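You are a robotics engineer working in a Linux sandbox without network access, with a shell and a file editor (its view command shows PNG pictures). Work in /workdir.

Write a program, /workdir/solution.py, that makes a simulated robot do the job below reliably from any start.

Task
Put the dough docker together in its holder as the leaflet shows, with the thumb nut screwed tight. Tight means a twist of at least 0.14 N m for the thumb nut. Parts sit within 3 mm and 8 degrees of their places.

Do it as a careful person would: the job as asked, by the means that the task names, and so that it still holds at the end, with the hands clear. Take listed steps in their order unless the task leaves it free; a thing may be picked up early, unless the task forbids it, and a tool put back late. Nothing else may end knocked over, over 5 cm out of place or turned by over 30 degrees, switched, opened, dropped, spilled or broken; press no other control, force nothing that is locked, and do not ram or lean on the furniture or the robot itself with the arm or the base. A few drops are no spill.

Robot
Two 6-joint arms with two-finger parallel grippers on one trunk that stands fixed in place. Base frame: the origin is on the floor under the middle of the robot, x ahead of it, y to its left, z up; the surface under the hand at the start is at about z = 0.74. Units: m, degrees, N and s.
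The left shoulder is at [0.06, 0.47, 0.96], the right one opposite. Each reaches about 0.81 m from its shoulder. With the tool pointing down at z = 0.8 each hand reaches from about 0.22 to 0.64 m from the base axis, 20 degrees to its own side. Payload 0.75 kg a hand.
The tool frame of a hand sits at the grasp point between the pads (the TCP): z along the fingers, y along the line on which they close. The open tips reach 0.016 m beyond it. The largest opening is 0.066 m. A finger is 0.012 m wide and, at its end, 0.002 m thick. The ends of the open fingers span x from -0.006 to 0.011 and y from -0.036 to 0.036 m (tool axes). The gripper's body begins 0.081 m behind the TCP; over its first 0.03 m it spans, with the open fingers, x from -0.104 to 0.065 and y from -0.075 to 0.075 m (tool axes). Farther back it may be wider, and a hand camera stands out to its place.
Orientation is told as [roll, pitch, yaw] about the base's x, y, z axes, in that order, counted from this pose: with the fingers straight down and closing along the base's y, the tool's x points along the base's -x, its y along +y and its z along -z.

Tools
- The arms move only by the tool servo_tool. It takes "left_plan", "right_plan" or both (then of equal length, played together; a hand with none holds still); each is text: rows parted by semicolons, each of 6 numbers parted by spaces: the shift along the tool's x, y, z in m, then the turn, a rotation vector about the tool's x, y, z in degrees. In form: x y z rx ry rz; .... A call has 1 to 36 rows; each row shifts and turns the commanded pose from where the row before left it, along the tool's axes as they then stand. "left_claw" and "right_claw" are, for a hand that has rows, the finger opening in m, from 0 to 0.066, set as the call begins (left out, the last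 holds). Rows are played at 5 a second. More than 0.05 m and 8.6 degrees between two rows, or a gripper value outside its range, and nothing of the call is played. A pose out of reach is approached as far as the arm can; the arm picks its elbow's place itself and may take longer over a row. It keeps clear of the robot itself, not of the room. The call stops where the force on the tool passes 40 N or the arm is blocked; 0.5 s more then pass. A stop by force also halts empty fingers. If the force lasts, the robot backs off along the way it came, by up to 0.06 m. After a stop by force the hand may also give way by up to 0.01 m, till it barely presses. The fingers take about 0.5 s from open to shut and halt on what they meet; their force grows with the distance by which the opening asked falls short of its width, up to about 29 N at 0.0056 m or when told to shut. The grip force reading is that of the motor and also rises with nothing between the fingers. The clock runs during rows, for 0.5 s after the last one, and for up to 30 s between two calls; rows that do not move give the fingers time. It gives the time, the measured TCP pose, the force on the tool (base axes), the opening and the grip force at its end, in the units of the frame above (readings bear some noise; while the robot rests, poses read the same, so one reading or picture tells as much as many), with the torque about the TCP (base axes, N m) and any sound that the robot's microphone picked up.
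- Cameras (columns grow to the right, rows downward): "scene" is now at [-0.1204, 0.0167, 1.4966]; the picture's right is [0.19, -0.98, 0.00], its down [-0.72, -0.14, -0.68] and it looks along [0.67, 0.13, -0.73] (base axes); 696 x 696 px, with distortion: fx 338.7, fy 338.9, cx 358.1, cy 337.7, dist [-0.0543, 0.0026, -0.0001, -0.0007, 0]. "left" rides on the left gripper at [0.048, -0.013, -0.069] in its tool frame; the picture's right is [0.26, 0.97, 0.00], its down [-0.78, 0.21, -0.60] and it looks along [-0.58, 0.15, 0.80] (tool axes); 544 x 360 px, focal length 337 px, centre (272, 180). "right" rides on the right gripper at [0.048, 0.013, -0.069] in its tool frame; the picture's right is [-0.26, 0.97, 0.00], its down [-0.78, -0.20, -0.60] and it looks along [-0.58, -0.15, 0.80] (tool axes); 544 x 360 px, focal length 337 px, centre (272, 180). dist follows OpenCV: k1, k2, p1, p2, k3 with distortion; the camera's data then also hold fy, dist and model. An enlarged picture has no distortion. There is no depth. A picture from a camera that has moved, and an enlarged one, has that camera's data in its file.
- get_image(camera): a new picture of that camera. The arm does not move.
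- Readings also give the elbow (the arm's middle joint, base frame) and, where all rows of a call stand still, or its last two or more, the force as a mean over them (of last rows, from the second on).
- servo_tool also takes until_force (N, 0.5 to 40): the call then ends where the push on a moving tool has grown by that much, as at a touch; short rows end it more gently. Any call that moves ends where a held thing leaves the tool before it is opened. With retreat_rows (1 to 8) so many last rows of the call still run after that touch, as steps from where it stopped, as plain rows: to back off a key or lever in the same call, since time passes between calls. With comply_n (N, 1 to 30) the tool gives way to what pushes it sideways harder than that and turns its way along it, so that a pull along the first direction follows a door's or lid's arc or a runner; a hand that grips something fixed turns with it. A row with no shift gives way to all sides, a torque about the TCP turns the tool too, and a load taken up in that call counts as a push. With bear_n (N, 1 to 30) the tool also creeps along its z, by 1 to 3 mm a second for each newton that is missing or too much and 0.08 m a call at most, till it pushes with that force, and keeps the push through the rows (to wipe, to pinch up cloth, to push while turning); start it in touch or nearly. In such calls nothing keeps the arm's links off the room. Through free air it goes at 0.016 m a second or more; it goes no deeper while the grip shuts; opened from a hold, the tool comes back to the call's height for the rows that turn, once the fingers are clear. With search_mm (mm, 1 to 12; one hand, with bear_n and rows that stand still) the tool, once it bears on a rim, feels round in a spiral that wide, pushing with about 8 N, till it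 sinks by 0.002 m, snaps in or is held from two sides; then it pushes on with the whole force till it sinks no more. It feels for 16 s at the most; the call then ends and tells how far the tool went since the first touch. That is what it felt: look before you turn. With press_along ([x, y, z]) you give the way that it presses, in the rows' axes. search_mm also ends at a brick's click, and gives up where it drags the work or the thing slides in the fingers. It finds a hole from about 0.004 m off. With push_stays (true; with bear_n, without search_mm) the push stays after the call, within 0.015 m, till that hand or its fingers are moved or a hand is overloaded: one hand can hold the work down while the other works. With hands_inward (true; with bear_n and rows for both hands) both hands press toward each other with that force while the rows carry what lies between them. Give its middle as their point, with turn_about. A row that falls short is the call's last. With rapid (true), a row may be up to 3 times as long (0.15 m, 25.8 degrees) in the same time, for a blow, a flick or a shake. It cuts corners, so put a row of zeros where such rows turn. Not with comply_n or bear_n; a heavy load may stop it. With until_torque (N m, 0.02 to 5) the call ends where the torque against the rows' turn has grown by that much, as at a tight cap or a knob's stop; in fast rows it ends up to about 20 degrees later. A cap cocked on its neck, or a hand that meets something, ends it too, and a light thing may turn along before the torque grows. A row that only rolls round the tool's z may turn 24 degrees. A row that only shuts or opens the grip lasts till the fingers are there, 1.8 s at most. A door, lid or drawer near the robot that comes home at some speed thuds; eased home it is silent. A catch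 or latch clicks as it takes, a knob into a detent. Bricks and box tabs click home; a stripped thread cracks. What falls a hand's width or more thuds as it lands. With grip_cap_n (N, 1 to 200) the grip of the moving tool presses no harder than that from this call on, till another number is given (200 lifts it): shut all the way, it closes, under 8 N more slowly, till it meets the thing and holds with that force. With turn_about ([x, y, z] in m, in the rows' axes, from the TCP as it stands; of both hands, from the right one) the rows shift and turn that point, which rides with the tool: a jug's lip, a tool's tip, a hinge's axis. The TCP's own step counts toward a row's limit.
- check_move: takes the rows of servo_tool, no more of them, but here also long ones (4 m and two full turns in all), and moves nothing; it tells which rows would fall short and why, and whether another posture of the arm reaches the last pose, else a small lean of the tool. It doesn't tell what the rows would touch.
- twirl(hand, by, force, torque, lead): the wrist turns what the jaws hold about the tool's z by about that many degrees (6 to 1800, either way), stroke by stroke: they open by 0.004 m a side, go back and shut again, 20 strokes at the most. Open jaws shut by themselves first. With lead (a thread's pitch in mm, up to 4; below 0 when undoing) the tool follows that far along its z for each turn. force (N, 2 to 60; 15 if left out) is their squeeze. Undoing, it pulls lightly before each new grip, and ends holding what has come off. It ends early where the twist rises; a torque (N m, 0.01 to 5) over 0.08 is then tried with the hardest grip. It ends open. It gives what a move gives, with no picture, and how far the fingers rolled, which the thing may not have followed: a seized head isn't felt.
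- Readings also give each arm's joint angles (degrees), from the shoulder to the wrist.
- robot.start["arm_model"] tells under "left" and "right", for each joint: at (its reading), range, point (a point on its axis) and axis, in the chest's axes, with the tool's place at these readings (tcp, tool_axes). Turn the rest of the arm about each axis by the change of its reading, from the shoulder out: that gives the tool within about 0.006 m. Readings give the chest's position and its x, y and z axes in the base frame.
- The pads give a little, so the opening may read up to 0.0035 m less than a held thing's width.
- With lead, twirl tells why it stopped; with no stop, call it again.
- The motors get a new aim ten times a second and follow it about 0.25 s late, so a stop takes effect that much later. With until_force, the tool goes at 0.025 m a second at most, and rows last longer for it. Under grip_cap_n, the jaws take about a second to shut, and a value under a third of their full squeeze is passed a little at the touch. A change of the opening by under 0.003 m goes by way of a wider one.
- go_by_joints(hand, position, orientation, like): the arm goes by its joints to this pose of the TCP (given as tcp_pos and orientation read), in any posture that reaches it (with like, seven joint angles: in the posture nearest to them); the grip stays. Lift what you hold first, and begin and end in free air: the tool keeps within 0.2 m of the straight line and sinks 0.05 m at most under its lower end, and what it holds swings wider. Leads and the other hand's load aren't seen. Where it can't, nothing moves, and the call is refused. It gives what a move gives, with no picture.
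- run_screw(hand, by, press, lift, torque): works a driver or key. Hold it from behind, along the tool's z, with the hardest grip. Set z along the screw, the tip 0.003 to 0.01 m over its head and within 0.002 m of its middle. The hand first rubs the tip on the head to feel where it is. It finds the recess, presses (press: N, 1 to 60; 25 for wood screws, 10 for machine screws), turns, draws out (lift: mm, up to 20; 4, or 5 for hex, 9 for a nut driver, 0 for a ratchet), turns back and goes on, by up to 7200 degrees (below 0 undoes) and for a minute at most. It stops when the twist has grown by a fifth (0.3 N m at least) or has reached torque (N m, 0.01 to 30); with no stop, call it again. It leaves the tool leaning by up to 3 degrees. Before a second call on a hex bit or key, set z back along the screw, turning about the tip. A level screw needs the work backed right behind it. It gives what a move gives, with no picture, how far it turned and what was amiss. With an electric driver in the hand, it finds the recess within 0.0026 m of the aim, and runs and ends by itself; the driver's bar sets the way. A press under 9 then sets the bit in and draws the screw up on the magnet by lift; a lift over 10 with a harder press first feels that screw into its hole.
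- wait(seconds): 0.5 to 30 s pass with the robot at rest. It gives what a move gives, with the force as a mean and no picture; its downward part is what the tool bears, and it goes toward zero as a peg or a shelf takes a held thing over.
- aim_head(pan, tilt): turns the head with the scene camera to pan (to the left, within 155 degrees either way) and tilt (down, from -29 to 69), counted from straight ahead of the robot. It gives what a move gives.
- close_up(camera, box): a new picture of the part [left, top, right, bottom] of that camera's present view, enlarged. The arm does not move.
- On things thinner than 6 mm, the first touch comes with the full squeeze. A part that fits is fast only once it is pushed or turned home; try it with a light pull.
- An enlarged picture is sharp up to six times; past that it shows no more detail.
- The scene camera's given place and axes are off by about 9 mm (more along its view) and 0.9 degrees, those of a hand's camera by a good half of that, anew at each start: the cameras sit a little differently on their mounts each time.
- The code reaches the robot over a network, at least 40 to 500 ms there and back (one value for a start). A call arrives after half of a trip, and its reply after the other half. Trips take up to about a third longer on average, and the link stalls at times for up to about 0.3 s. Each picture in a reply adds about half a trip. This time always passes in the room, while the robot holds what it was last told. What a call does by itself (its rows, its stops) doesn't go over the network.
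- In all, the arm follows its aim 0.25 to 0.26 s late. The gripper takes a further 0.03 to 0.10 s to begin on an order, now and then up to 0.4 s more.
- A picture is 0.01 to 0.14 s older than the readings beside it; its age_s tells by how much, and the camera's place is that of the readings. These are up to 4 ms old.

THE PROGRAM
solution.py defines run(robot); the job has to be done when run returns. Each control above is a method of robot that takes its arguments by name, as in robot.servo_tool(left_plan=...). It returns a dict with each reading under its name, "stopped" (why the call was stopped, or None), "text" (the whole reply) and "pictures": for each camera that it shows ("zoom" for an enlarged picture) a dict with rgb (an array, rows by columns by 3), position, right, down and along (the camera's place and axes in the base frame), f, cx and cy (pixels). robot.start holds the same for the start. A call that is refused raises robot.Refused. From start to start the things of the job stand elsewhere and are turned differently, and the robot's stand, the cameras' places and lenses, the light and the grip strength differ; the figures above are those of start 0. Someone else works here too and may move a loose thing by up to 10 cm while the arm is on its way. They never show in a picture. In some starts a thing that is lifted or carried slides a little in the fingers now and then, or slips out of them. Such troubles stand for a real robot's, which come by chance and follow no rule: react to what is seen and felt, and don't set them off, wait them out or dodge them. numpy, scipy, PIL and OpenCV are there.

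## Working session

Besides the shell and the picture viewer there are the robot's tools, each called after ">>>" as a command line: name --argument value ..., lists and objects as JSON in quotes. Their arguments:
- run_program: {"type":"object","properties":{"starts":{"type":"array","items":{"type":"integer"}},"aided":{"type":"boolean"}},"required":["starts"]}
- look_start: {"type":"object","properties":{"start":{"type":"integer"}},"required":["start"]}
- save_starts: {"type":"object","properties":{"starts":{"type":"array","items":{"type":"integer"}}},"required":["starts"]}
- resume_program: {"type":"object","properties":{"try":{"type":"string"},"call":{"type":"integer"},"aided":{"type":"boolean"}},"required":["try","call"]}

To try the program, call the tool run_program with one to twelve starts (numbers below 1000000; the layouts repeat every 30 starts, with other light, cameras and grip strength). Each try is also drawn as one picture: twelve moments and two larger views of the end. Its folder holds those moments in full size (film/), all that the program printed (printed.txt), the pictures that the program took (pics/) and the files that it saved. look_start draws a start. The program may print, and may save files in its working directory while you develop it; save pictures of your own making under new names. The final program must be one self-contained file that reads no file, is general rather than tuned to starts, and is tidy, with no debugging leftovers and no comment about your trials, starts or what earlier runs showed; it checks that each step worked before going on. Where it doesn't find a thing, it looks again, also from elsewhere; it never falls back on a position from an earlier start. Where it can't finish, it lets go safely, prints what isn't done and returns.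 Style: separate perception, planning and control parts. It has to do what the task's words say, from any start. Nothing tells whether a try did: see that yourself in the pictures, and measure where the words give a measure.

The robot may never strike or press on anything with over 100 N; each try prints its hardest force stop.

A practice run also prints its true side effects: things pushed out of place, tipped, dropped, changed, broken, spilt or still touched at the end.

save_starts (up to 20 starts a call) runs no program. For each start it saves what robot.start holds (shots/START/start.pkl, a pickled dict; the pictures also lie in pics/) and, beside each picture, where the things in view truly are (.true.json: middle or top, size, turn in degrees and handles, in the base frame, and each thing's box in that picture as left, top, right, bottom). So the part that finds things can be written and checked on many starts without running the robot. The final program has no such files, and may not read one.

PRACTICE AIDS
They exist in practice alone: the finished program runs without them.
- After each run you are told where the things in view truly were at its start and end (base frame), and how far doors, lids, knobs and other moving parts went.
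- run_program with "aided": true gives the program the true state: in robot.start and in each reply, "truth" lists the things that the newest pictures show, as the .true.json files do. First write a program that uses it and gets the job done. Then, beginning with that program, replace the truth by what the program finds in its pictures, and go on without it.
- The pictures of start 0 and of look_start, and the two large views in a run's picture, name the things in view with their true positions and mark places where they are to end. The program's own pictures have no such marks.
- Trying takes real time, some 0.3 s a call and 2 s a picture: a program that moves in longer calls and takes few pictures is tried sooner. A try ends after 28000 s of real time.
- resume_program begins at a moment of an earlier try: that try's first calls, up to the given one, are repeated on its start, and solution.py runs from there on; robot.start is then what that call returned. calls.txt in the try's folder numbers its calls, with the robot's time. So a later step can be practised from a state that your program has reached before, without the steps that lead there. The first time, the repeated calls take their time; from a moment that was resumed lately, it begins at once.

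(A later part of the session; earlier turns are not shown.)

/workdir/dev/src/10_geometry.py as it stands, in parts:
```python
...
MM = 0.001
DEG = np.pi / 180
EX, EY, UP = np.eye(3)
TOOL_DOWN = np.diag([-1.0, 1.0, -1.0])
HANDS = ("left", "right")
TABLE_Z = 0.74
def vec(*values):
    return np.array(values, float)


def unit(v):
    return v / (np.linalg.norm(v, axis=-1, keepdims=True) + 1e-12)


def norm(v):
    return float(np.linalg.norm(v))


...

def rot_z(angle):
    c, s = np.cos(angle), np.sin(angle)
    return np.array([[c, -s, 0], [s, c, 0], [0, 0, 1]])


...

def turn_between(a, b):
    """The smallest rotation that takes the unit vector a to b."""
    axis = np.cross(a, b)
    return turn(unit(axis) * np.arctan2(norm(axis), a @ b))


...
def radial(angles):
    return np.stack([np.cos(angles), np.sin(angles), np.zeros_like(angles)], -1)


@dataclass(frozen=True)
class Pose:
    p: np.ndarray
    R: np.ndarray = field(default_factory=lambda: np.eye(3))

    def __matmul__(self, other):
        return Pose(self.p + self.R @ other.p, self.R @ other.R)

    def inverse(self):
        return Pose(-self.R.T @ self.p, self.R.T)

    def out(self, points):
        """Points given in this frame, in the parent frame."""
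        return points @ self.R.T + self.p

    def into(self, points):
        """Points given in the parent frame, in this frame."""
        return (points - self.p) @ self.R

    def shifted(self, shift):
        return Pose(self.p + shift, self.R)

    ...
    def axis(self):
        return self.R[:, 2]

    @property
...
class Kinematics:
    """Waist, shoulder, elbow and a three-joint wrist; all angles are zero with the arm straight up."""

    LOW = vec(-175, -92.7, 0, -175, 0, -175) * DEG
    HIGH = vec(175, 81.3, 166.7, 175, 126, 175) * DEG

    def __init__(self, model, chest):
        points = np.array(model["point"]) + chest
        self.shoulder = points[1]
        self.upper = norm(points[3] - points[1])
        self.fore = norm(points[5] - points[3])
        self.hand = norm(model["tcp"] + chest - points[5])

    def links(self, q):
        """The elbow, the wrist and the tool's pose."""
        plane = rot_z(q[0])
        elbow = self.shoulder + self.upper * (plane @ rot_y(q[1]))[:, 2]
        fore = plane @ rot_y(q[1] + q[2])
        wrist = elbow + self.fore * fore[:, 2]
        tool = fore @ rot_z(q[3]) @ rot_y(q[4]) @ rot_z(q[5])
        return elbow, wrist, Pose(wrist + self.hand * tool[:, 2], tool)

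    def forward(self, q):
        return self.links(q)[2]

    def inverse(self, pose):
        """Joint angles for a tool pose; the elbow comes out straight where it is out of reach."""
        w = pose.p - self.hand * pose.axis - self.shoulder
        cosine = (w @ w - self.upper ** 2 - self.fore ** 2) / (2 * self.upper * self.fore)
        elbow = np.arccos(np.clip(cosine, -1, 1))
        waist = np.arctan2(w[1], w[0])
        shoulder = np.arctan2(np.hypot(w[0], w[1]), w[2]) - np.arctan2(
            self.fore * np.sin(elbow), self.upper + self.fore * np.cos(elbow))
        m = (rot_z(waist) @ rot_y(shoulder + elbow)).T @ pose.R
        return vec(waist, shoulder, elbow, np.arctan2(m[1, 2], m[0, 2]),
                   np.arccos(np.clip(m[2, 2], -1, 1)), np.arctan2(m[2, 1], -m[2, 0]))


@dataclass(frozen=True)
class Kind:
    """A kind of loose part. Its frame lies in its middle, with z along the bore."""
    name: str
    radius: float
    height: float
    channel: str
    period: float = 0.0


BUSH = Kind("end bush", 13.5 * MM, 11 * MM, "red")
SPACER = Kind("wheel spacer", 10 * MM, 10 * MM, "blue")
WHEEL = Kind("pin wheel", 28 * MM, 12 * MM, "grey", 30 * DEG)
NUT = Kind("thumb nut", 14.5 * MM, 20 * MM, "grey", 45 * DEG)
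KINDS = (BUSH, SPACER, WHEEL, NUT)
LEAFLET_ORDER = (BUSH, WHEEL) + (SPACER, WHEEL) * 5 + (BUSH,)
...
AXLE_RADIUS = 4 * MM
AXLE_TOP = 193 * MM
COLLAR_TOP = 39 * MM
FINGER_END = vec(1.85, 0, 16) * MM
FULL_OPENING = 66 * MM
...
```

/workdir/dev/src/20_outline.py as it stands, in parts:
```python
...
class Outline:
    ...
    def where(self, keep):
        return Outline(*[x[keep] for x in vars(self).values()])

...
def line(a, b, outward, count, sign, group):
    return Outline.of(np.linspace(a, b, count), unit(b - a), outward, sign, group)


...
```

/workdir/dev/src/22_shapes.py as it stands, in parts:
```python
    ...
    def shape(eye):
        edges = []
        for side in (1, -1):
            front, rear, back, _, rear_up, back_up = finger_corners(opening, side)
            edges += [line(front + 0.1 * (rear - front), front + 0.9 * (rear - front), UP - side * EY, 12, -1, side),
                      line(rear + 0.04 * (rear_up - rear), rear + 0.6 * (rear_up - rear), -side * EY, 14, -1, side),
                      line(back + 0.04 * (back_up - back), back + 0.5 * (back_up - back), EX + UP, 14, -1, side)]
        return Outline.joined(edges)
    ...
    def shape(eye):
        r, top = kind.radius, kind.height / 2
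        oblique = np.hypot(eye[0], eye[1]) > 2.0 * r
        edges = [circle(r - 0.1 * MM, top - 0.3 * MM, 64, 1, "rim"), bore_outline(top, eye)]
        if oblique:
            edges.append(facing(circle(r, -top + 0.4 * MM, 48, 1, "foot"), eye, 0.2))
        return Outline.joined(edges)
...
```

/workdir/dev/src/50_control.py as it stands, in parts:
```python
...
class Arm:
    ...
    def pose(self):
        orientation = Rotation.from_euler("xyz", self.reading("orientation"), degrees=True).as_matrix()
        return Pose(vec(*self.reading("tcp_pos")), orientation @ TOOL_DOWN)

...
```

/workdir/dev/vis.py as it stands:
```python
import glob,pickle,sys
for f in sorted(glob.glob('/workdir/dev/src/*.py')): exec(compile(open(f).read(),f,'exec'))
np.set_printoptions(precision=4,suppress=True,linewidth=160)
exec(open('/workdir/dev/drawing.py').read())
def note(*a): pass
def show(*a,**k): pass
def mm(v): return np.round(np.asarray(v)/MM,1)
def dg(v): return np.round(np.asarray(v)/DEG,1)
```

```bash
cd /workdir && python3 - <<'E'
p='dev/src/10_geometry.py';s=open(p).read()
a=s.index('def rot_z');b=s.index('def turn_between')
s=s[:a]+'''def rot_axis(angle, i, j):
    matrix = np.zeros(np.shape(angle) + (3, 3)) + np.eye(3)
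    matrix[..., i, i] = matrix[..., j, j] = np.cos(angle)
    matrix[..., j, i] = np.sin(angle)
    matrix[..., i, j] = -np.sin(angle)
    return matrix


def rot_z(angle):
    return rot_axis(angle, 0, 1)


def rot_y(angle):
    return rot_axis(angle, 2, 0)


'''+s[b:]
s=s.replace('''        return self.R[:, 2]
''','''        return self.R[..., 2]
''').replace('''class Pose:
    p''','''class Pose:
    """A place and axes; kinematics and planning also use arrays of them."""
    p''')
a=s.index('    def links');b=s.index('@dataclass(frozen=True)\nclass Kind')
s=s[:a]+'''    def links(self, q):
        """The elbow, the wrist and the tool's pose."""
        plane = rot_z(q[..., 0])
        elbow = self.shoulder + self.upper * (plane @ rot_y(q[..., 1]))[..., 2]
        fore = plane @ rot_y(q[..., 1] + q[..., 2])
        wrist = elbow + self.fore * fore[..., 2]
        tool = fore @ rot_z(q[..., 3]) @ rot_y(q[..., 4]) @ rot_z(q[..., 5])
        return elbow, wrist, Pose(wrist + self.hand * tool[..., 2], tool)

    def forward(self, q):
        return self.links(q)[2]

    def inverse(self, pose):
        """Joint angles for a tool pose; the elbow comes out straight where it is out of reach."""
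        w = pose.p - self.hand * pose.axis - self.shoulder
        cosine = ((w * w).sum(-1) - self.upper ** 2 - self.fore ** 2) / (2 * self.upper * self.fore)
        elbow = np.arccos(np.clip(cosine, -1, 1))
        waist = np.arctan2(w[..., 1], w[..., 0])
        shoulder = np.arctan2(np.hypot(w[..., 0], w[..., 1]), w[..., 2]) - np.arctan2(
            self.fore * np.sin(elbow), self.upper + self.fore * np.cos(elbow))
        m = (rot_z(waist) @ rot_y(shoulder + elbow)).swapaxes(-1, -2) @ pose.R
        return np.stack([waist, shoulder, elbow, np.arctan2(m[..., 1, 2], m[..., 0, 2]),
                         np.arccos(np.clip(m[..., 2, 2], -1, 1)), np.arctan2(m[..., 2, 1], -m[..., 2, 0])], -1)


@dataclass(frozen=True)
class Solid:
    """A box, or a cylinder about its z, given by half its sizes."""
    pose: Pose
    half: np.ndarray
    round: bool = False

    @staticmethod
    def box(frame, low, high):
        return Solid(frame @ Pose((vec(*low) + high) / 2 * MM), (vec(*high) - low) / 2 * MM)

    @staticmethod
    def post(foot, radius, height):
        return Solid(Pose(foot + height / 2 * UP), vec(radius, radius, height / 2), True)

    def distance(self, points):
        gap = np.abs(self.pose.into(points))
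        if self.round:
            gap[..., 0] = gap[..., 1] = np.hypot(gap[..., 0], gap[..., 1])
        gap = (gap - self.half)[..., 1 if self.round else 0:]
        return np.sqrt((np.maximum(gap, 0) ** 2).sum(-1)) + np.minimum(gap.max(-1), 0)

    def corners(self):
        plan = radial(np.arange(12) * 30 * DEG) if self.round else vec((1, 1, 0), (1, -1, 0), (-1, 1, 0), (-1, -1, 0))
        return self.pose.out(np.vstack([plan + UP, plan - UP]) * self.half)


'''+s[b:]
a=s.index('    LOW = vec');b=s.index('    def __init__(self, model')
s=s[:a]+s[b:]
s+='''

def stack_height(count):
    """How far above the table the stack ends with so many parts on it."""
    return COLLAR_TOP + sum(kind.height for kind in LEAFLET_ORDER[:count])


def holder_solids(holder, count):
    """The holder with the frame in it and so many parts on the axle. Its x points along the handle."""
    solids = [Solid.box(holder, (-35, -35, 0), (194, 35, 8)), Solid.box(holder, (-15, -20, 0), (66, 20, 26)),
              Solid.box(holder, (155, -22, 0), (175, 22, 114)), Solid.box(holder, (48, -4, 0), (56, 4, 112)),
              Solid.box(holder, (48, -4, 104), (86, 4, 112)), Solid.post(holder.p, 8 * MM, COLLAR_TOP),
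              Solid(holder @ Pose(vec(142, 0, 108) * MM, rot_y(90 * DEG)), vec(13, 13, 58) * MM, True),
              Solid.post(holder.p, AXLE_RADIUS, AXLE_TOP)]
    if count:
        radius = max(kind.radius for kind in LEAFLET_ORDER[:count])
        solids.append(Solid.post(holder.p + COLLAR_TOP * UP, radius, stack_height(count) - COLLAR_TOP))
    return solids


def leaflet_solid(foot):
    """The leaflet leans back from its foot, whose x points away from the robot."""
    return Solid.box(foot @ Pose(np.zeros(3), rot_y(25 * DEG)), (0, -220, 0), (150, 220, 305))


DECK = Solid.box(Pose(np.zeros(3)), (-400, -800, 0), (190, 800, 840))
'''
open(p,'w').write(s)
E
cat > dev/src/40_planning.py <<'E'


# ======================================================================================
# Planning: clearance, grasps and paths
# ======================================================================================

def hand_spheres(opening):
    """Spheres that cover the hand, in the tool's frame: rows of x, y, z and radius. The fingers come first."""
    spheres = []
    for side, depth in itertools.product((1, -1), (1.3, 5, 10, 16, 24, 33, 44, 56, 69, 82)):
        radius = (2 + 0.33 * min(depth, 60)) / 2
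        rear, front = max(-3.1 - 0.353 * depth, -25), min(6.8 + 0.353 * depth, 33)
        for x in np.linspace(rear + 0.7 * radius, front - 0.7 * radius, 4):
            spheres.append((x, side * (opening / 2 / MM + 0.095 * depth + radius), 16 - depth, radius))
    spheres += [(x, y, z, 6) for x in (-25, 1, 27) for y in np.linspace(-70, 70, 12) for z in (-80, -99)]
    spheres += [(56, -11, -84, 17), (56, 11, -84, 17), (40, 0, -108, 22), (-50, 0, -112, 25), (-90, 0, -120, 37),
                (0, 0, -125, 45), (0, 0, -165, 42), (0, 0, -200, 45)]
    return np.array(spheres) * MM


FINGER_SPHERES = 80


def load_spheres(kind, held):
    rim = radial(np.arange(12) * 30 * DEG) * (kind.radius - kind.height / 2)
    return np.c_[held.out(rim), np.full(12, kind.height / 2)]


def tool_axes(heading, tilt):
    """The fingers close level; a positive tilt leans the hand so that its camera comes over what it holds."""
    return rot_z(heading) @ rot_y(tilt) @ TOOL_DOWN


def grasp_pose(kind, middle, axes):
    """The tool's pose that puts the pads on an upright part with the fingertips just above its foot."""
    cosine = -axes[..., 2, 2]
    tips = (3.5 if kind is NUT else 1.7) * MM + 5 * MM * np.sqrt(np.maximum(1 - cosine ** 2, 0))
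    touch = np.maximum(kind.height / 2, tips + MM)
    on_pad = FINGER_END - ((touch - tips) / cosine)[..., None] * UP
    return Pose(middle + (touch - kind.height / 2)[..., None] * UP - (axes @ on_pad[..., None])[..., 0], axes)


def grasp_opening(kind):
    return min(2 * kind.radius + 13 * MM, FULL_OPENING)


@dataclass
class Grasp:
    """How to take a part: the hand comes from `back` beyond a point just above it."""
    hand: str
    heading: float
    tilt: float
    back: np.ndarray
    cost: float


class Planner:
    """Plans for one arm among the solids that it is given."""

    LOW = vec(-110, -60, 22, -150, 17, -166) * DEG
    HIGH = vec(110, 79, 158, 150, 121, 166) * DEG
    HEADINGS = np.arange(72) * 5 * DEG
    TILTS = np.arange(-45, 41, 5) * DEG
    THREADING_TILTS = (0 * DEG, 36 * DEG)

    def __init__(self, hand, kinematics):
        self.hand, self.kinematics = hand, kinematics
        foot = kinematics.shoulder * vec(1, 1, 0)
        self.body = [DECK, Solid.post(foot, 0.112, 0.92), Solid.post(foot, 0.075, 1.03)]
        self.random = np.random.default_rng(0)

    def strain(self, q):
        """How awkward a posture is: infinite beyond the limits, high near a stretched elbow or a straight wrist."""
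        allowed = ((q > self.LOW) & (q < self.HIGH)).all(-1)
        room = np.minimum(q - self.LOW, self.HIGH - q) / (vec(10, 6, 25, 40, 20, 15) * DEG)
        return np.where(allowed, (np.maximum(1 - room, 0) ** 2).sum(-1) * 2, np.inf)

    def clearance(self, q, spheres, solids, tips_down=False):
        """The least room around the hand and forearm, less what the hand's true place may be off."""
        elbow, wrist, tool = self.kinematics.links(q)
        forearm = wrist[:, None] + vec(0.2, 0.4, 0.6, 0.8)[:, None] * (elbow - wrist)[:, None]
        points = np.concatenate([spheres[:, :3] @ tool.R.swapaxes(1, 2) + tool.p[:, None], forearm], 1)
        doubt = MM + 0.06 * np.minimum(np.linalg.norm(spheres[:, :3] - FINGER_END, axis=1), 0.13)
        radii = np.r_[spheres[:, 3] + doubt, [0.05] * 4]
        room = (points[..., 2] - TABLE_Z - radii)[:, FINGER_SPHERES if tips_down else 0:].min(1)
        low, high = points.min((0, 1)), points.max((0, 1))
        for solid in solids + self.body:
            corners = solid.corners()
            if (corners.min(0) < high + 0.08).all() and (corners.max(0) > low - 0.08).all():
                room = np.minimum(room, (solid.distance(points) - radii).min(1))
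        return room

    def pose_costs(self, poses, spheres, solids, tips_down=False, live=None):
        """The cost of each of an array of tool poses; infinite where the arm can't take it."""
        q = self.kinematics.inverse(poses)
        cost = self.strain(q)
        if live is not None:
            cost[~live] = np.inf
        valid = np.isfinite(cost)
        if valid.any():
            room = self.clearance(q[valid], spheres, solids, tips_down)
            cost[valid] += np.where(room > 0, 5 * np.exp(-np.abs(room) / (4 * MM)), np.inf)
        return cost

    def grasps(self, kind, part, solids, tilts):
        """The best way to take the part at each tilt."""
        headings = part.yaw + np.arange(0, 360 * DEG - 1e-6, kind.period) + 90 * DEG if kind.period else self.HEADINGS
        heading, tilt = [x.ravel() for x in np.meshgrid(headings, tilts)]
        at = grasp_pose(kind, part.p, tool_axes(heading, tilt))
        near = at.shifted(near_rise(kind) * UP)
        spheres = hand_spheres(grasp_opening(kind))
        sight = np.c_[np.linspace(vec(45, 0, -65), vec(12, 0, -8), 6), np.full(6, 2)] * MM
        cost = self.pose_costs(at, np.vstack([spheres, sight]), solids, True)
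        cost = np.maximum(cost, self.pose_costs(near, spheres, solids, True, np.isfinite(cost)))
        backs = HOVER * np.stack([unit(UP - k * at.axis + lean * radial(heading)) for k, lean in
                                  ((0, 0), (1, 0), (9, 0), (1, 1.5), (1, -1.5))])
        extras = np.array([np.maximum(*[self.pose_costs(near.shifted(share * back), spheres, solids, live=np.isfinite(cost))
                                        for share in (0.5, 1)]) + 0.1 * k for k, back in enumerate(backs)])
        cost = cost + extras.min(0) / 2
        best = [min(np.flatnonzero(tilt == t), key=cost.__getitem__) for t in tilts]
        return [Grasp(self.hand, heading[i], tilt[i], backs[extras[:, i].argmin(), i], cost[i])
                for i in best if np.isfinite(cost[i])]

    def threading(self, kind, tilt, holder, headings, drop):
        """The heading and cost of the best way to put a part over the axle and guide it down."""
        at = grasp_pose(kind, holder.p + (AXLE_TOP + kind.height / 2) * UP, tool_axes(headings, np.full(len(headings), tilt)))
        beside = beside_axle(kind, headings)
        strains = [self.strain(self.kinematics.inverse(at.shifted(shift))) for shift in (beside, 0.03 * UP, 0, -drop * UP)]
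        cost = np.mean(strains, 0) + 0.2 * np.abs(self.kinematics.inverse(at)[:, 3])
        return headings[cost.argmin()], cost.min()

    def is_free(self, a, b, spheres, solids, room):
        count = int(np.abs((b - a) * vec(0.7, 0.7, 0.5, 0.25, 0.25, 0.13)).sum() / 0.012) + 2
        return self.clearance(np.linspace(a, b, count), spheres, solids).min() > room

    def route(self, start, goal, spheres, solids):
        """Joint waypoints of a clear way from start to goal, or None."""
        ends = self.clearance(np.array([start, goal]), spheres, solids)
        rooms = np.minimum(ends - 1.5 * MM, TRAVEL_ROOM)
        trees = [[(start, None)], [(goal, None)]]
        if self.is_free(start, goal, spheres, solids, TRAVEL_ROOM):
            return [start, goal]
        exits = [self.way_out(q, spheres, solids, room) for q, room in zip((start, goal), rooms)]
        if None in exits:
            return None
        middle = self.connect(exits[0][-1], exits[1][-1], spheres, solids)
        return middle and exits[0][:-1] + middle + exits[1][-2::-1]

    def way_out(self, q, spheres, solids, room):
        """Waypoints from a narrow place to one with room to travel, climbing the clearance."""
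        way = [q]
        for _ in range(14):
            here = self.clearance(way[-1][None], spheres, solids)[0]
            if here > TRAVEL_ROOM + 4 * MM:
                return way
            steps = way[-1] + self.random.normal(size=(60, 6)) * vec(1, 1, 1.5, 3, 3, 4) * DEG
            steps = steps[((steps > np.minimum(self.LOW, q)) & (steps < np.maximum(self.HIGH, q))).all(1)]
            for i in np.argsort(-self.clearance(steps, spheres, solids))[:5]:
                if self.is_free(way[-1], steps[i], spheres, solids, room):
                    way.append(steps[i])
                    break
        return None

    def connect(self, a, b, spheres, solids):
        """The shortest of some clear ways between two roomy postures, by way of raised ones."""
        def length(way):
            return np.abs(np.diff(way, axis=0) / JOINT_SPEEDS).max(1).sum()

        def raised(q, spread):
            step = self.random.normal(size=6) * vec(8, 8, 10, 10, 10, 15) * spread * DEG
            return np.clip(q + step - vec(0, 1, 0.4, 0, -0.6, 0) * self.random.uniform(3, 30) * DEG, self.LOW, self.HIGH)

        for spread in (0.3, 1, 2):
            ways = [[a, b]] + [[a, raised(a + self.random.uniform() * (b - a), spread), b] for _ in range(25)]
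            ways += [[a, raised(a, spread), raised(b, spread), b] for _ in range(40)]
            for way in sorted(ways, key=length):
                if all(self.is_free(p, q, spheres, solids, TRAVEL_ROOM) for p, q in zip(way, way[1:])):
                    return way
        return None


HOVER = 40 * MM
TRAVEL_ROOM = 18 * MM
JOINT_SPEEDS = vec(22, 22, 28, 40, 40, 40) * DEG


def near_rise(kind):
    """How far above the grasp the fingertips clear the part's top."""
    return kind.height + 4 * MM


def beside_axle(kind, heading):
    """The shift from the axle's tip at which the hand's camera sees the tip past the part that it holds."""
    return 0.025 * UP + (kind.radius + 12 * MM) * radial(np.asarray(heading))
E
cat > dev/t6.py <<'E'
exec(open('/workdir/dev/vis.py').read())
import json,time
for s in range(20):
    S=pickle.load(open(f'shots/{s}/start.pkl','rb'))
    T=json.load(open(f'shots/{s}/pics/000_scene.true.json'))['things'];F=[t for t in T if t['name']=='docker frame'][0]['centre']
    H=Pose(vec(F[0],F[1]+.096,.74),rot_z(-90*DEG));P={h:Planner(h,Kinematics(S['arm_model'][h],vec(*S['chest position']))) for h in HANDS}
    parts=[(k,Pose(vec(*t['centre']),rot_z(t['yaw']*DEG))) for t in T for k in KINDS if k.name==t['name']]
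    fixed=[leaflet_solid(Pose(H.p+[.205,0,0]))]+[Solid.post(H.p+[dx,.385,0],.026,.035) for dx in(-.045,.05)]
    t0=time.time();line=[]
    for k,p in parts:
        sol=holder_solids(H,0 if k is not NUT else 13)+fixed+[Solid.post(q.p*[1,1,0]+[0,0,.74],j.radius,j.height) for j,q in parts if q is not p]
        direct=[];anyg=[]
        for h in HANDS:
            for g in P[h].grasps(k,p,sol,Planner.TILTS):
                anyg.append((g.cost,h[0],round(g.tilt/DEG)))
                if -1e-6<=g.tilt<=36*DEG:
                    c=P[h].threading(k,g.tilt,H,Planner.HEADINGS,.06)[1]
                    if np.isfinite(c): direct.append((g.cost+c+((g.tilt/DEG-20)/15)**2,h[0],round(g.tilt/DEG)))
        n={BUSH:'B',SPACER:'S',WHEEL:'W',NUT:'N'}[k]
        line.append(n+('%.1f%s%d'%min(direct) if direct else '(relay %.1f%s%d)'%min(anyg) if anyg else '[NONE %s]'%mm(H.into(p.p))[:2]))
    print(s,H.p[:2],' '.join(line),round(time.time()-t0,1))
E
python3 dev/t6.py
```

```text
0 [0.4  0.17] B(relay 0.0r30) W2.0l25 S0.0l20 W0.0l20 S0.0l20 W0.1l20 S7.9l35 W0.0l20 S0.3l25 W0.2l20 S0.3l25 W0.4l25 B3.7l30 N(relay 0.1l-25) 13.1
1 [0.4  0.07] B0.6r30 W0.2l15 W0.3l20 S1.4r35 W(relay 5.7l-45) S1.7r30 W0.0l20 S0.6r30 W0.0l20 S0.6r30 W0.0l20 B0.6r30 N6.2r35 10.1
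2 [0.45 0.17] B(relay 0.0r30) W0.1l20 S[NONE [132.  73.]] W0.0l20 S0.3l15 W0.0l20 S0.7l25 W0.2l20 S0.1l20 W0.0l20 S(relay 0.2r35) W0.0l20 B(relay 1.1r-40) N[NONE [61. 62.]] 15.3
3 [0.45 0.02] B0.4r25 W0.1l20 S0.1l20 W0.1l20 S0.1l20 W0.1l20 S0.3r25 W0.1l20 S0.3r25 W[NONE [57. 81.]] S0.4r25 W0.1l20 B1.0r30 N1.8r30 14.8
4 [ 0.5  -0.03] B[NONE [71. 98.]] W1.3l35 S0.3r25 W1.3l35 S(relay 3.0r-40) W1.5l35 S0.3r25 W0.3r25 S1.5l35 W1.3l35 W1.3l35 B0.3r25 N0.3r25 10.6
5 [ 0.4  -0.03] B3.1r30 W(relay 0.3r-35) S0.2l20 W0.6l30 S0.2r20 W0.2l20 S0.0r20 W0.2l20 S0.0r20 W0.6r10 S0.1r20 W0.7l30 B0.2l20 N1.4r10 17.8
6 [0.4  0.12] B2.0r35 W0.5l20 S0.4l25 W0.0l20 W0.0l20 S2.0r35 W0.3l20 S2.0r35 W0.1l20 S2.0r35 W0.0l20 B[NONE [122.  49.]] N(relay 2.7l-45) 8.0
7 [0.45 0.02] B0.5r25 W0.1l20 S0.2l25 W0.1l20 S0.3r25 W0.1l20 S4.1r25 W0.1l20 S0.3r25 W0.1l20 S0.6r30 W5.4r20 B0.4r25 N0.4r25 14.1
8 [ 0.4  -0.03] B0.1r20 W0.4r20 S2.8r35 W0.2l20 W0.5r15 S0.2r25 W0.2l20 S2.0l30 W0.2l20 S0.0r20 W0.2l20 B0.2r25 N0.0r20 10.4
9 [0.45 0.07] B0.1l20 W0.0l20 S0.0l20 W0.1l20 S0.0l20 W0.0l20 S0.0l20 W[NONE [ 94. 117.]] S2.7l30 W0.0l20 S1.3r35 W0.0l20 B1.3r35 N1.4r35 22.8
10 [0.4  0.12] B2.0r35 W0.0l20 S3.0l35 W0.6l30 S0.0l20 W3.0l15 S0.0l20 W0.0l20 S2.1r35 W0.0l20 S2.7l5 W0.0l20 B2.0r35 N3.3l35 16.9
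11 [ 0.4  -0.13] B1.1r30 W0.1r20 S0.1r20 W0.8r30 S0.1r20 W0.7r20 S0.7r25 W1.2r30 S0.6r20 W0.1r20 S0.1r20 W0.6r15 B0.2r20 N0.1r20 17.5
12 [0.45 0.02] B0.6r25 W0.3r25 S0.1l20 W0.1l20 S0.1l20 W3.9l35 S0.1l20 W0.1l20 W0.1l20 S0.1l20 W1.6l30 B0.5r30 N0.4r25 16.4
13 [0.45 0.02] B1.7r35 W0.2l20 S0.1l20 W0.1l20 S[NONE [109.  58.]] W0.1l20 S0.3r25 W0.1l20 S0.5l25 W[NONE [-19.  65.]] S0.3r25 W0.1l20 B0.6r25 N0.4r25 15.0
14 [0.5  0.27] B0.1l20 W0.0l20 S0.0l20 W[NONE [124.  84.]] S0.1l20 W0.1l20 S0.2l25 W0.0l20 S(relay 3.0r-45) W0.0l20 S0.1l20 W0.1l20 B(relay 1.3r-40) N0.0l20 16.1
15 [0.5  0.07] B0.1l20 W0.1l20 S(relay 0.0r30) W0.1l20 S(relay 0.0r15) W[NONE [141. 121.]] S(relay 0.0r30) W0.1l20 S0.1l20 W3.2l30 S0.1l20 W0.1l20 B[NONE [38. 63.]] N(relay 0.0r5) 22.3
16 [0.45 0.02] B0.4r25 W0.1l20 S0.3r25 W0.1l20 S5.1r30 W0.1l20 S0.4l25 W0.1l20 S0.3r25 W0.1l20 S0.1l20 W0.1l20 B1.3r30 N0.4r25 10.4
17 [0.45 0.02] B0.4r25 W0.1l20 S0.1l20 W0.1l20 S0.1l20 W0.1l20 S3.6r35 W[NONE [-230.  268.]] S0.4r25 W[NONE [113.  70.]] S0.3r25 W0.1l20 B0.4r25 N0.4r25 18.9
18 [0.4  0.07] B0.6r30 W0.0l20 W0.6l30 S0.0l20 W0.0l20 S0.6r30 W0.0l20 S0.2l20 W0.6l25 W0.0l20 B(relay 0.5r-40) N(relay 0.2l-35) 11.6
19 [0.45 0.12] B[NONE [-3. 51.]] W0.0l20 S0.1l20 W0.0l20 S0.1l20 W0.0l20 S(relay 0.0r5) W0.6l30 S(relay 1.3r-45) W0.0l20 S0.0l20 W0.0l20 B0.1l20 N(relay 0.0r30) 17.4
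```

```bash
cd /workdir && cat > dev/t7.py <<'E'
exec(open('/workdir/dev/vis.py').read())
import json,time
Planner.LOW=vec(-110,-60,12,-172,12,-172)*DEG;Planner.HIGH=vec(110,80.5,160,172,124,172)*DEG
rng=np.random.default_rng(0)
hard=[(2,132,73),(2,61,62),(3,57,81),(4,71,98),(6,122,49),(9,94,117),(13,109,58),(13,-19,65),(14,124,84),(15,141,121),(15,38,63),(17,-230,268),(17,113,70),(19,-3,51)]
for s,u,v in hard:
    S=pickle.load(open(f'shots/{s}/start.pkl','rb'))
    T=json.load(open(f'shots/{s}/pics/000_scene.true.json'))['things'];F=[t for t in T if t['name']=='docker frame'][0]['centre']
    H=Pose(vec(F[0],F[1]+.096,.74),rot_z(-90*DEG));P={h:Planner(h,Kinematics(S['arm_model'][h],vec(*S['chest position']))) for h in HANDS}
    parts=[(k,Pose(vec(*t['centre']),rot_z(t['yaw']*DEG))) for t in T for k in KINDS if k.name==t['name']]
    k,p=min(parts,key=lambda x:norm(H.into(x[1].p)[:2]-vec(u,v)*MM))
    sol=holder_solids(H,0)+[leaflet_solid(Pose(H.p+[.205,0,0]))]
    out=[]
    for mode in('level','roll15','roll30','tip'):
        best=(-1,)
        for h in HANDS:
            n=6000;hd=rng.uniform(-np.pi,np.pi,n);ti=rng.uniform(-60,60,n)*DEG;ro=rng.uniform(-1,1,n)*{'level':0,'roll15':15,'roll30':30,'tip':60}[mode]*DEG
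            R=rot_z(hd)@rot_axis(ro,1,2)@rot_y(ti)@TOOL_DOWN
            if mode=='tip':
                op=.066;side=rng.choice([-1,1],n);tip=FINGER_END+side[:,None]*EY*.034;at=Pose(p.p+k.height/2*UP-(R@tip[...,None])[...,0],R)
            else: op=grasp_opening(k);at=Pose(p.p-R@FINGER_END,R)
            q=P[h].kinematics.inverse(at);ok=np.flatnonzero(np.isfinite(P[h].strain(q)))[:1500]
            if not len(ok): continue
            c=P[h].clearance(q[ok],hand_spheres(op)[[i for i in range(len(hand_spheres(op))) if i>=FINGER_SPHERES or hand_spheres(op)[i,2]<0 or 1]],sol,True);i=ok[c.argmax()]
            best=max(best,(round(c.max()/MM),h[0],round(hd[i]/DEG),round(ti[i]/DEG),round(ro[i]/DEG),round(q[i,2]/DEG)),key=lambda x:x[0] if len(x)>1 else -999)
        out.append('%s %s'%(mode,best))
    print(s,k.name,p.p[:2],(u,v),' | '.join(out),flush=True)
E
python3 dev/t7.py
```

```text
2 wheel spacer [0.523 0.038] (132, 73) level (2, 'l', -105, -49, 0, 34) | roll15 (2, 'l', -97, -48, -8, 34) | roll30 (2, 'l', -121, -47, 21, 39) | tip (10, 'l', -84, -47, -2, 44)
2 thumb nut [0.512 0.109] (61, 62) level (6, 'l', 53, 35, 0, 26) | roll15 (11, 'l', 21, 21, -14, 31) | roll30 (13, 'l', -37, 2, -26, 25) | tip (23, 'l', 104, 26, 23, 30)
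3 pin wheel [ 0.531 -0.037] (57, 81) level (-4, 'r', 103, -38, 0, 28) | roll15 (-5, 'r', 47, -16, 15, 25) | roll30 (2, 'r', 41, -15, 20, 27) | tip (12, 'r', 101, -44, -11, 32)
4 end bush [ 0.598 -0.101] (71, 98) level (-5, 'r', 84, -30, 0, 27) | roll15 (0, 'r', 38, -20, 13, 29) | roll30 (1, 'r', 15, -11, 23, 24) | tip (11, 'r', -37, 25, 48, 32)
6 end bush [ 0.449 -0.002] (122, 49) level (-7, 'l', -119, -47, 0, 35) | roll15 (-4, 'l', -104, -49, -14, 41) | roll30 (-4, 'l', 30, 39, -30, 35) | tip (8, 'l', -95, -44, -11, 38)
9 pin wheel [ 0.567 -0.024] (94, 117) level (9, 'l', -73, -45, 0, 31) | roll15 (7, 'l', -64, -46, -10, 33) | roll30 (11, 'l', -34, -34, -28, 33) | tip (25, 'r', 40, -25, 13, 26)
13 wheel spacer [ 0.508 -0.089] (109, 58) level (0, 'r', 116, -51, 0, 37) | roll15 (2, 'r', 149, -28, -13, 27) | roll30 (2, 'r', 124, -46, -6, 34) | tip (7, 'r', -34, 31, 24, 26)
13 pin wheel [0.515 0.039] (-19, 65) level (-6, 'l', 72, 26, 0, 24) | roll15 (8, 'l', -7, -4, -12, 26) | roll30 (24, 'l', 178, -7, 25, 25) | tip (24, 'l', -111, -45, 14, 30)
14 pin wheel [0.584 0.146] (124, 84) level (6, 'l', -99, -47, 0, 35) | roll15 (7, 'l', -94, -46, -5, 34) | roll30 (5, 'l', 51, 34, -27, 40) | tip (15, 'l', -87, -47, 4, 41)
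15 pin wheel [ 0.621 -0.071] (141, 121) level (1, 'r', 74, -42, 0, 30) | roll15 (3, 'r', 70, -44, 4, 31) | roll30 (7, 'r', -56, 13, 28, 26) | tip (21, 'r', -79, 41, 35, 32)
15 end bush [0.563 0.032] (38, 63) level (-7, 'l', -89, -45, 0, 34) | roll15 (-2, 'l', 78, 40, -10, 30) | roll30 (-3, 'l', 72, 41, -18, 34) | tip (6, 'l', 169, 10, 58, 39)
17 pin wheel [0.718 0.25 ] (-230, 268) level (-15, 'l', -56, -54, 0, 39) | roll15 (-9, 'l', -68, -51, 15, 36) | roll30 (2, 'l', -90, -27, 29, 33) | tip (6, 'l', -13, -34, -26, 37)
17 pin wheel [ 0.52  -0.093] (113, 70) level (-1, 'r', 114, -47, 0, 35) | roll15 (0, 'r', 135, -34, -14, 36) | roll30 (2, 'r', 139, -38, -21, 36) | tip (14, 'r', 89, -37, 12, 30)
19 end bush [0.501 0.123] (-3, 51) level (-2, 'l', 30, 19, 0, 25) | roll15 (4, 'l', -15, 8, -14, 39) | roll30 (10, 'l', -4, 20, -27, 30) | tip (12, 'l', 63, 23, 20, 30)
```

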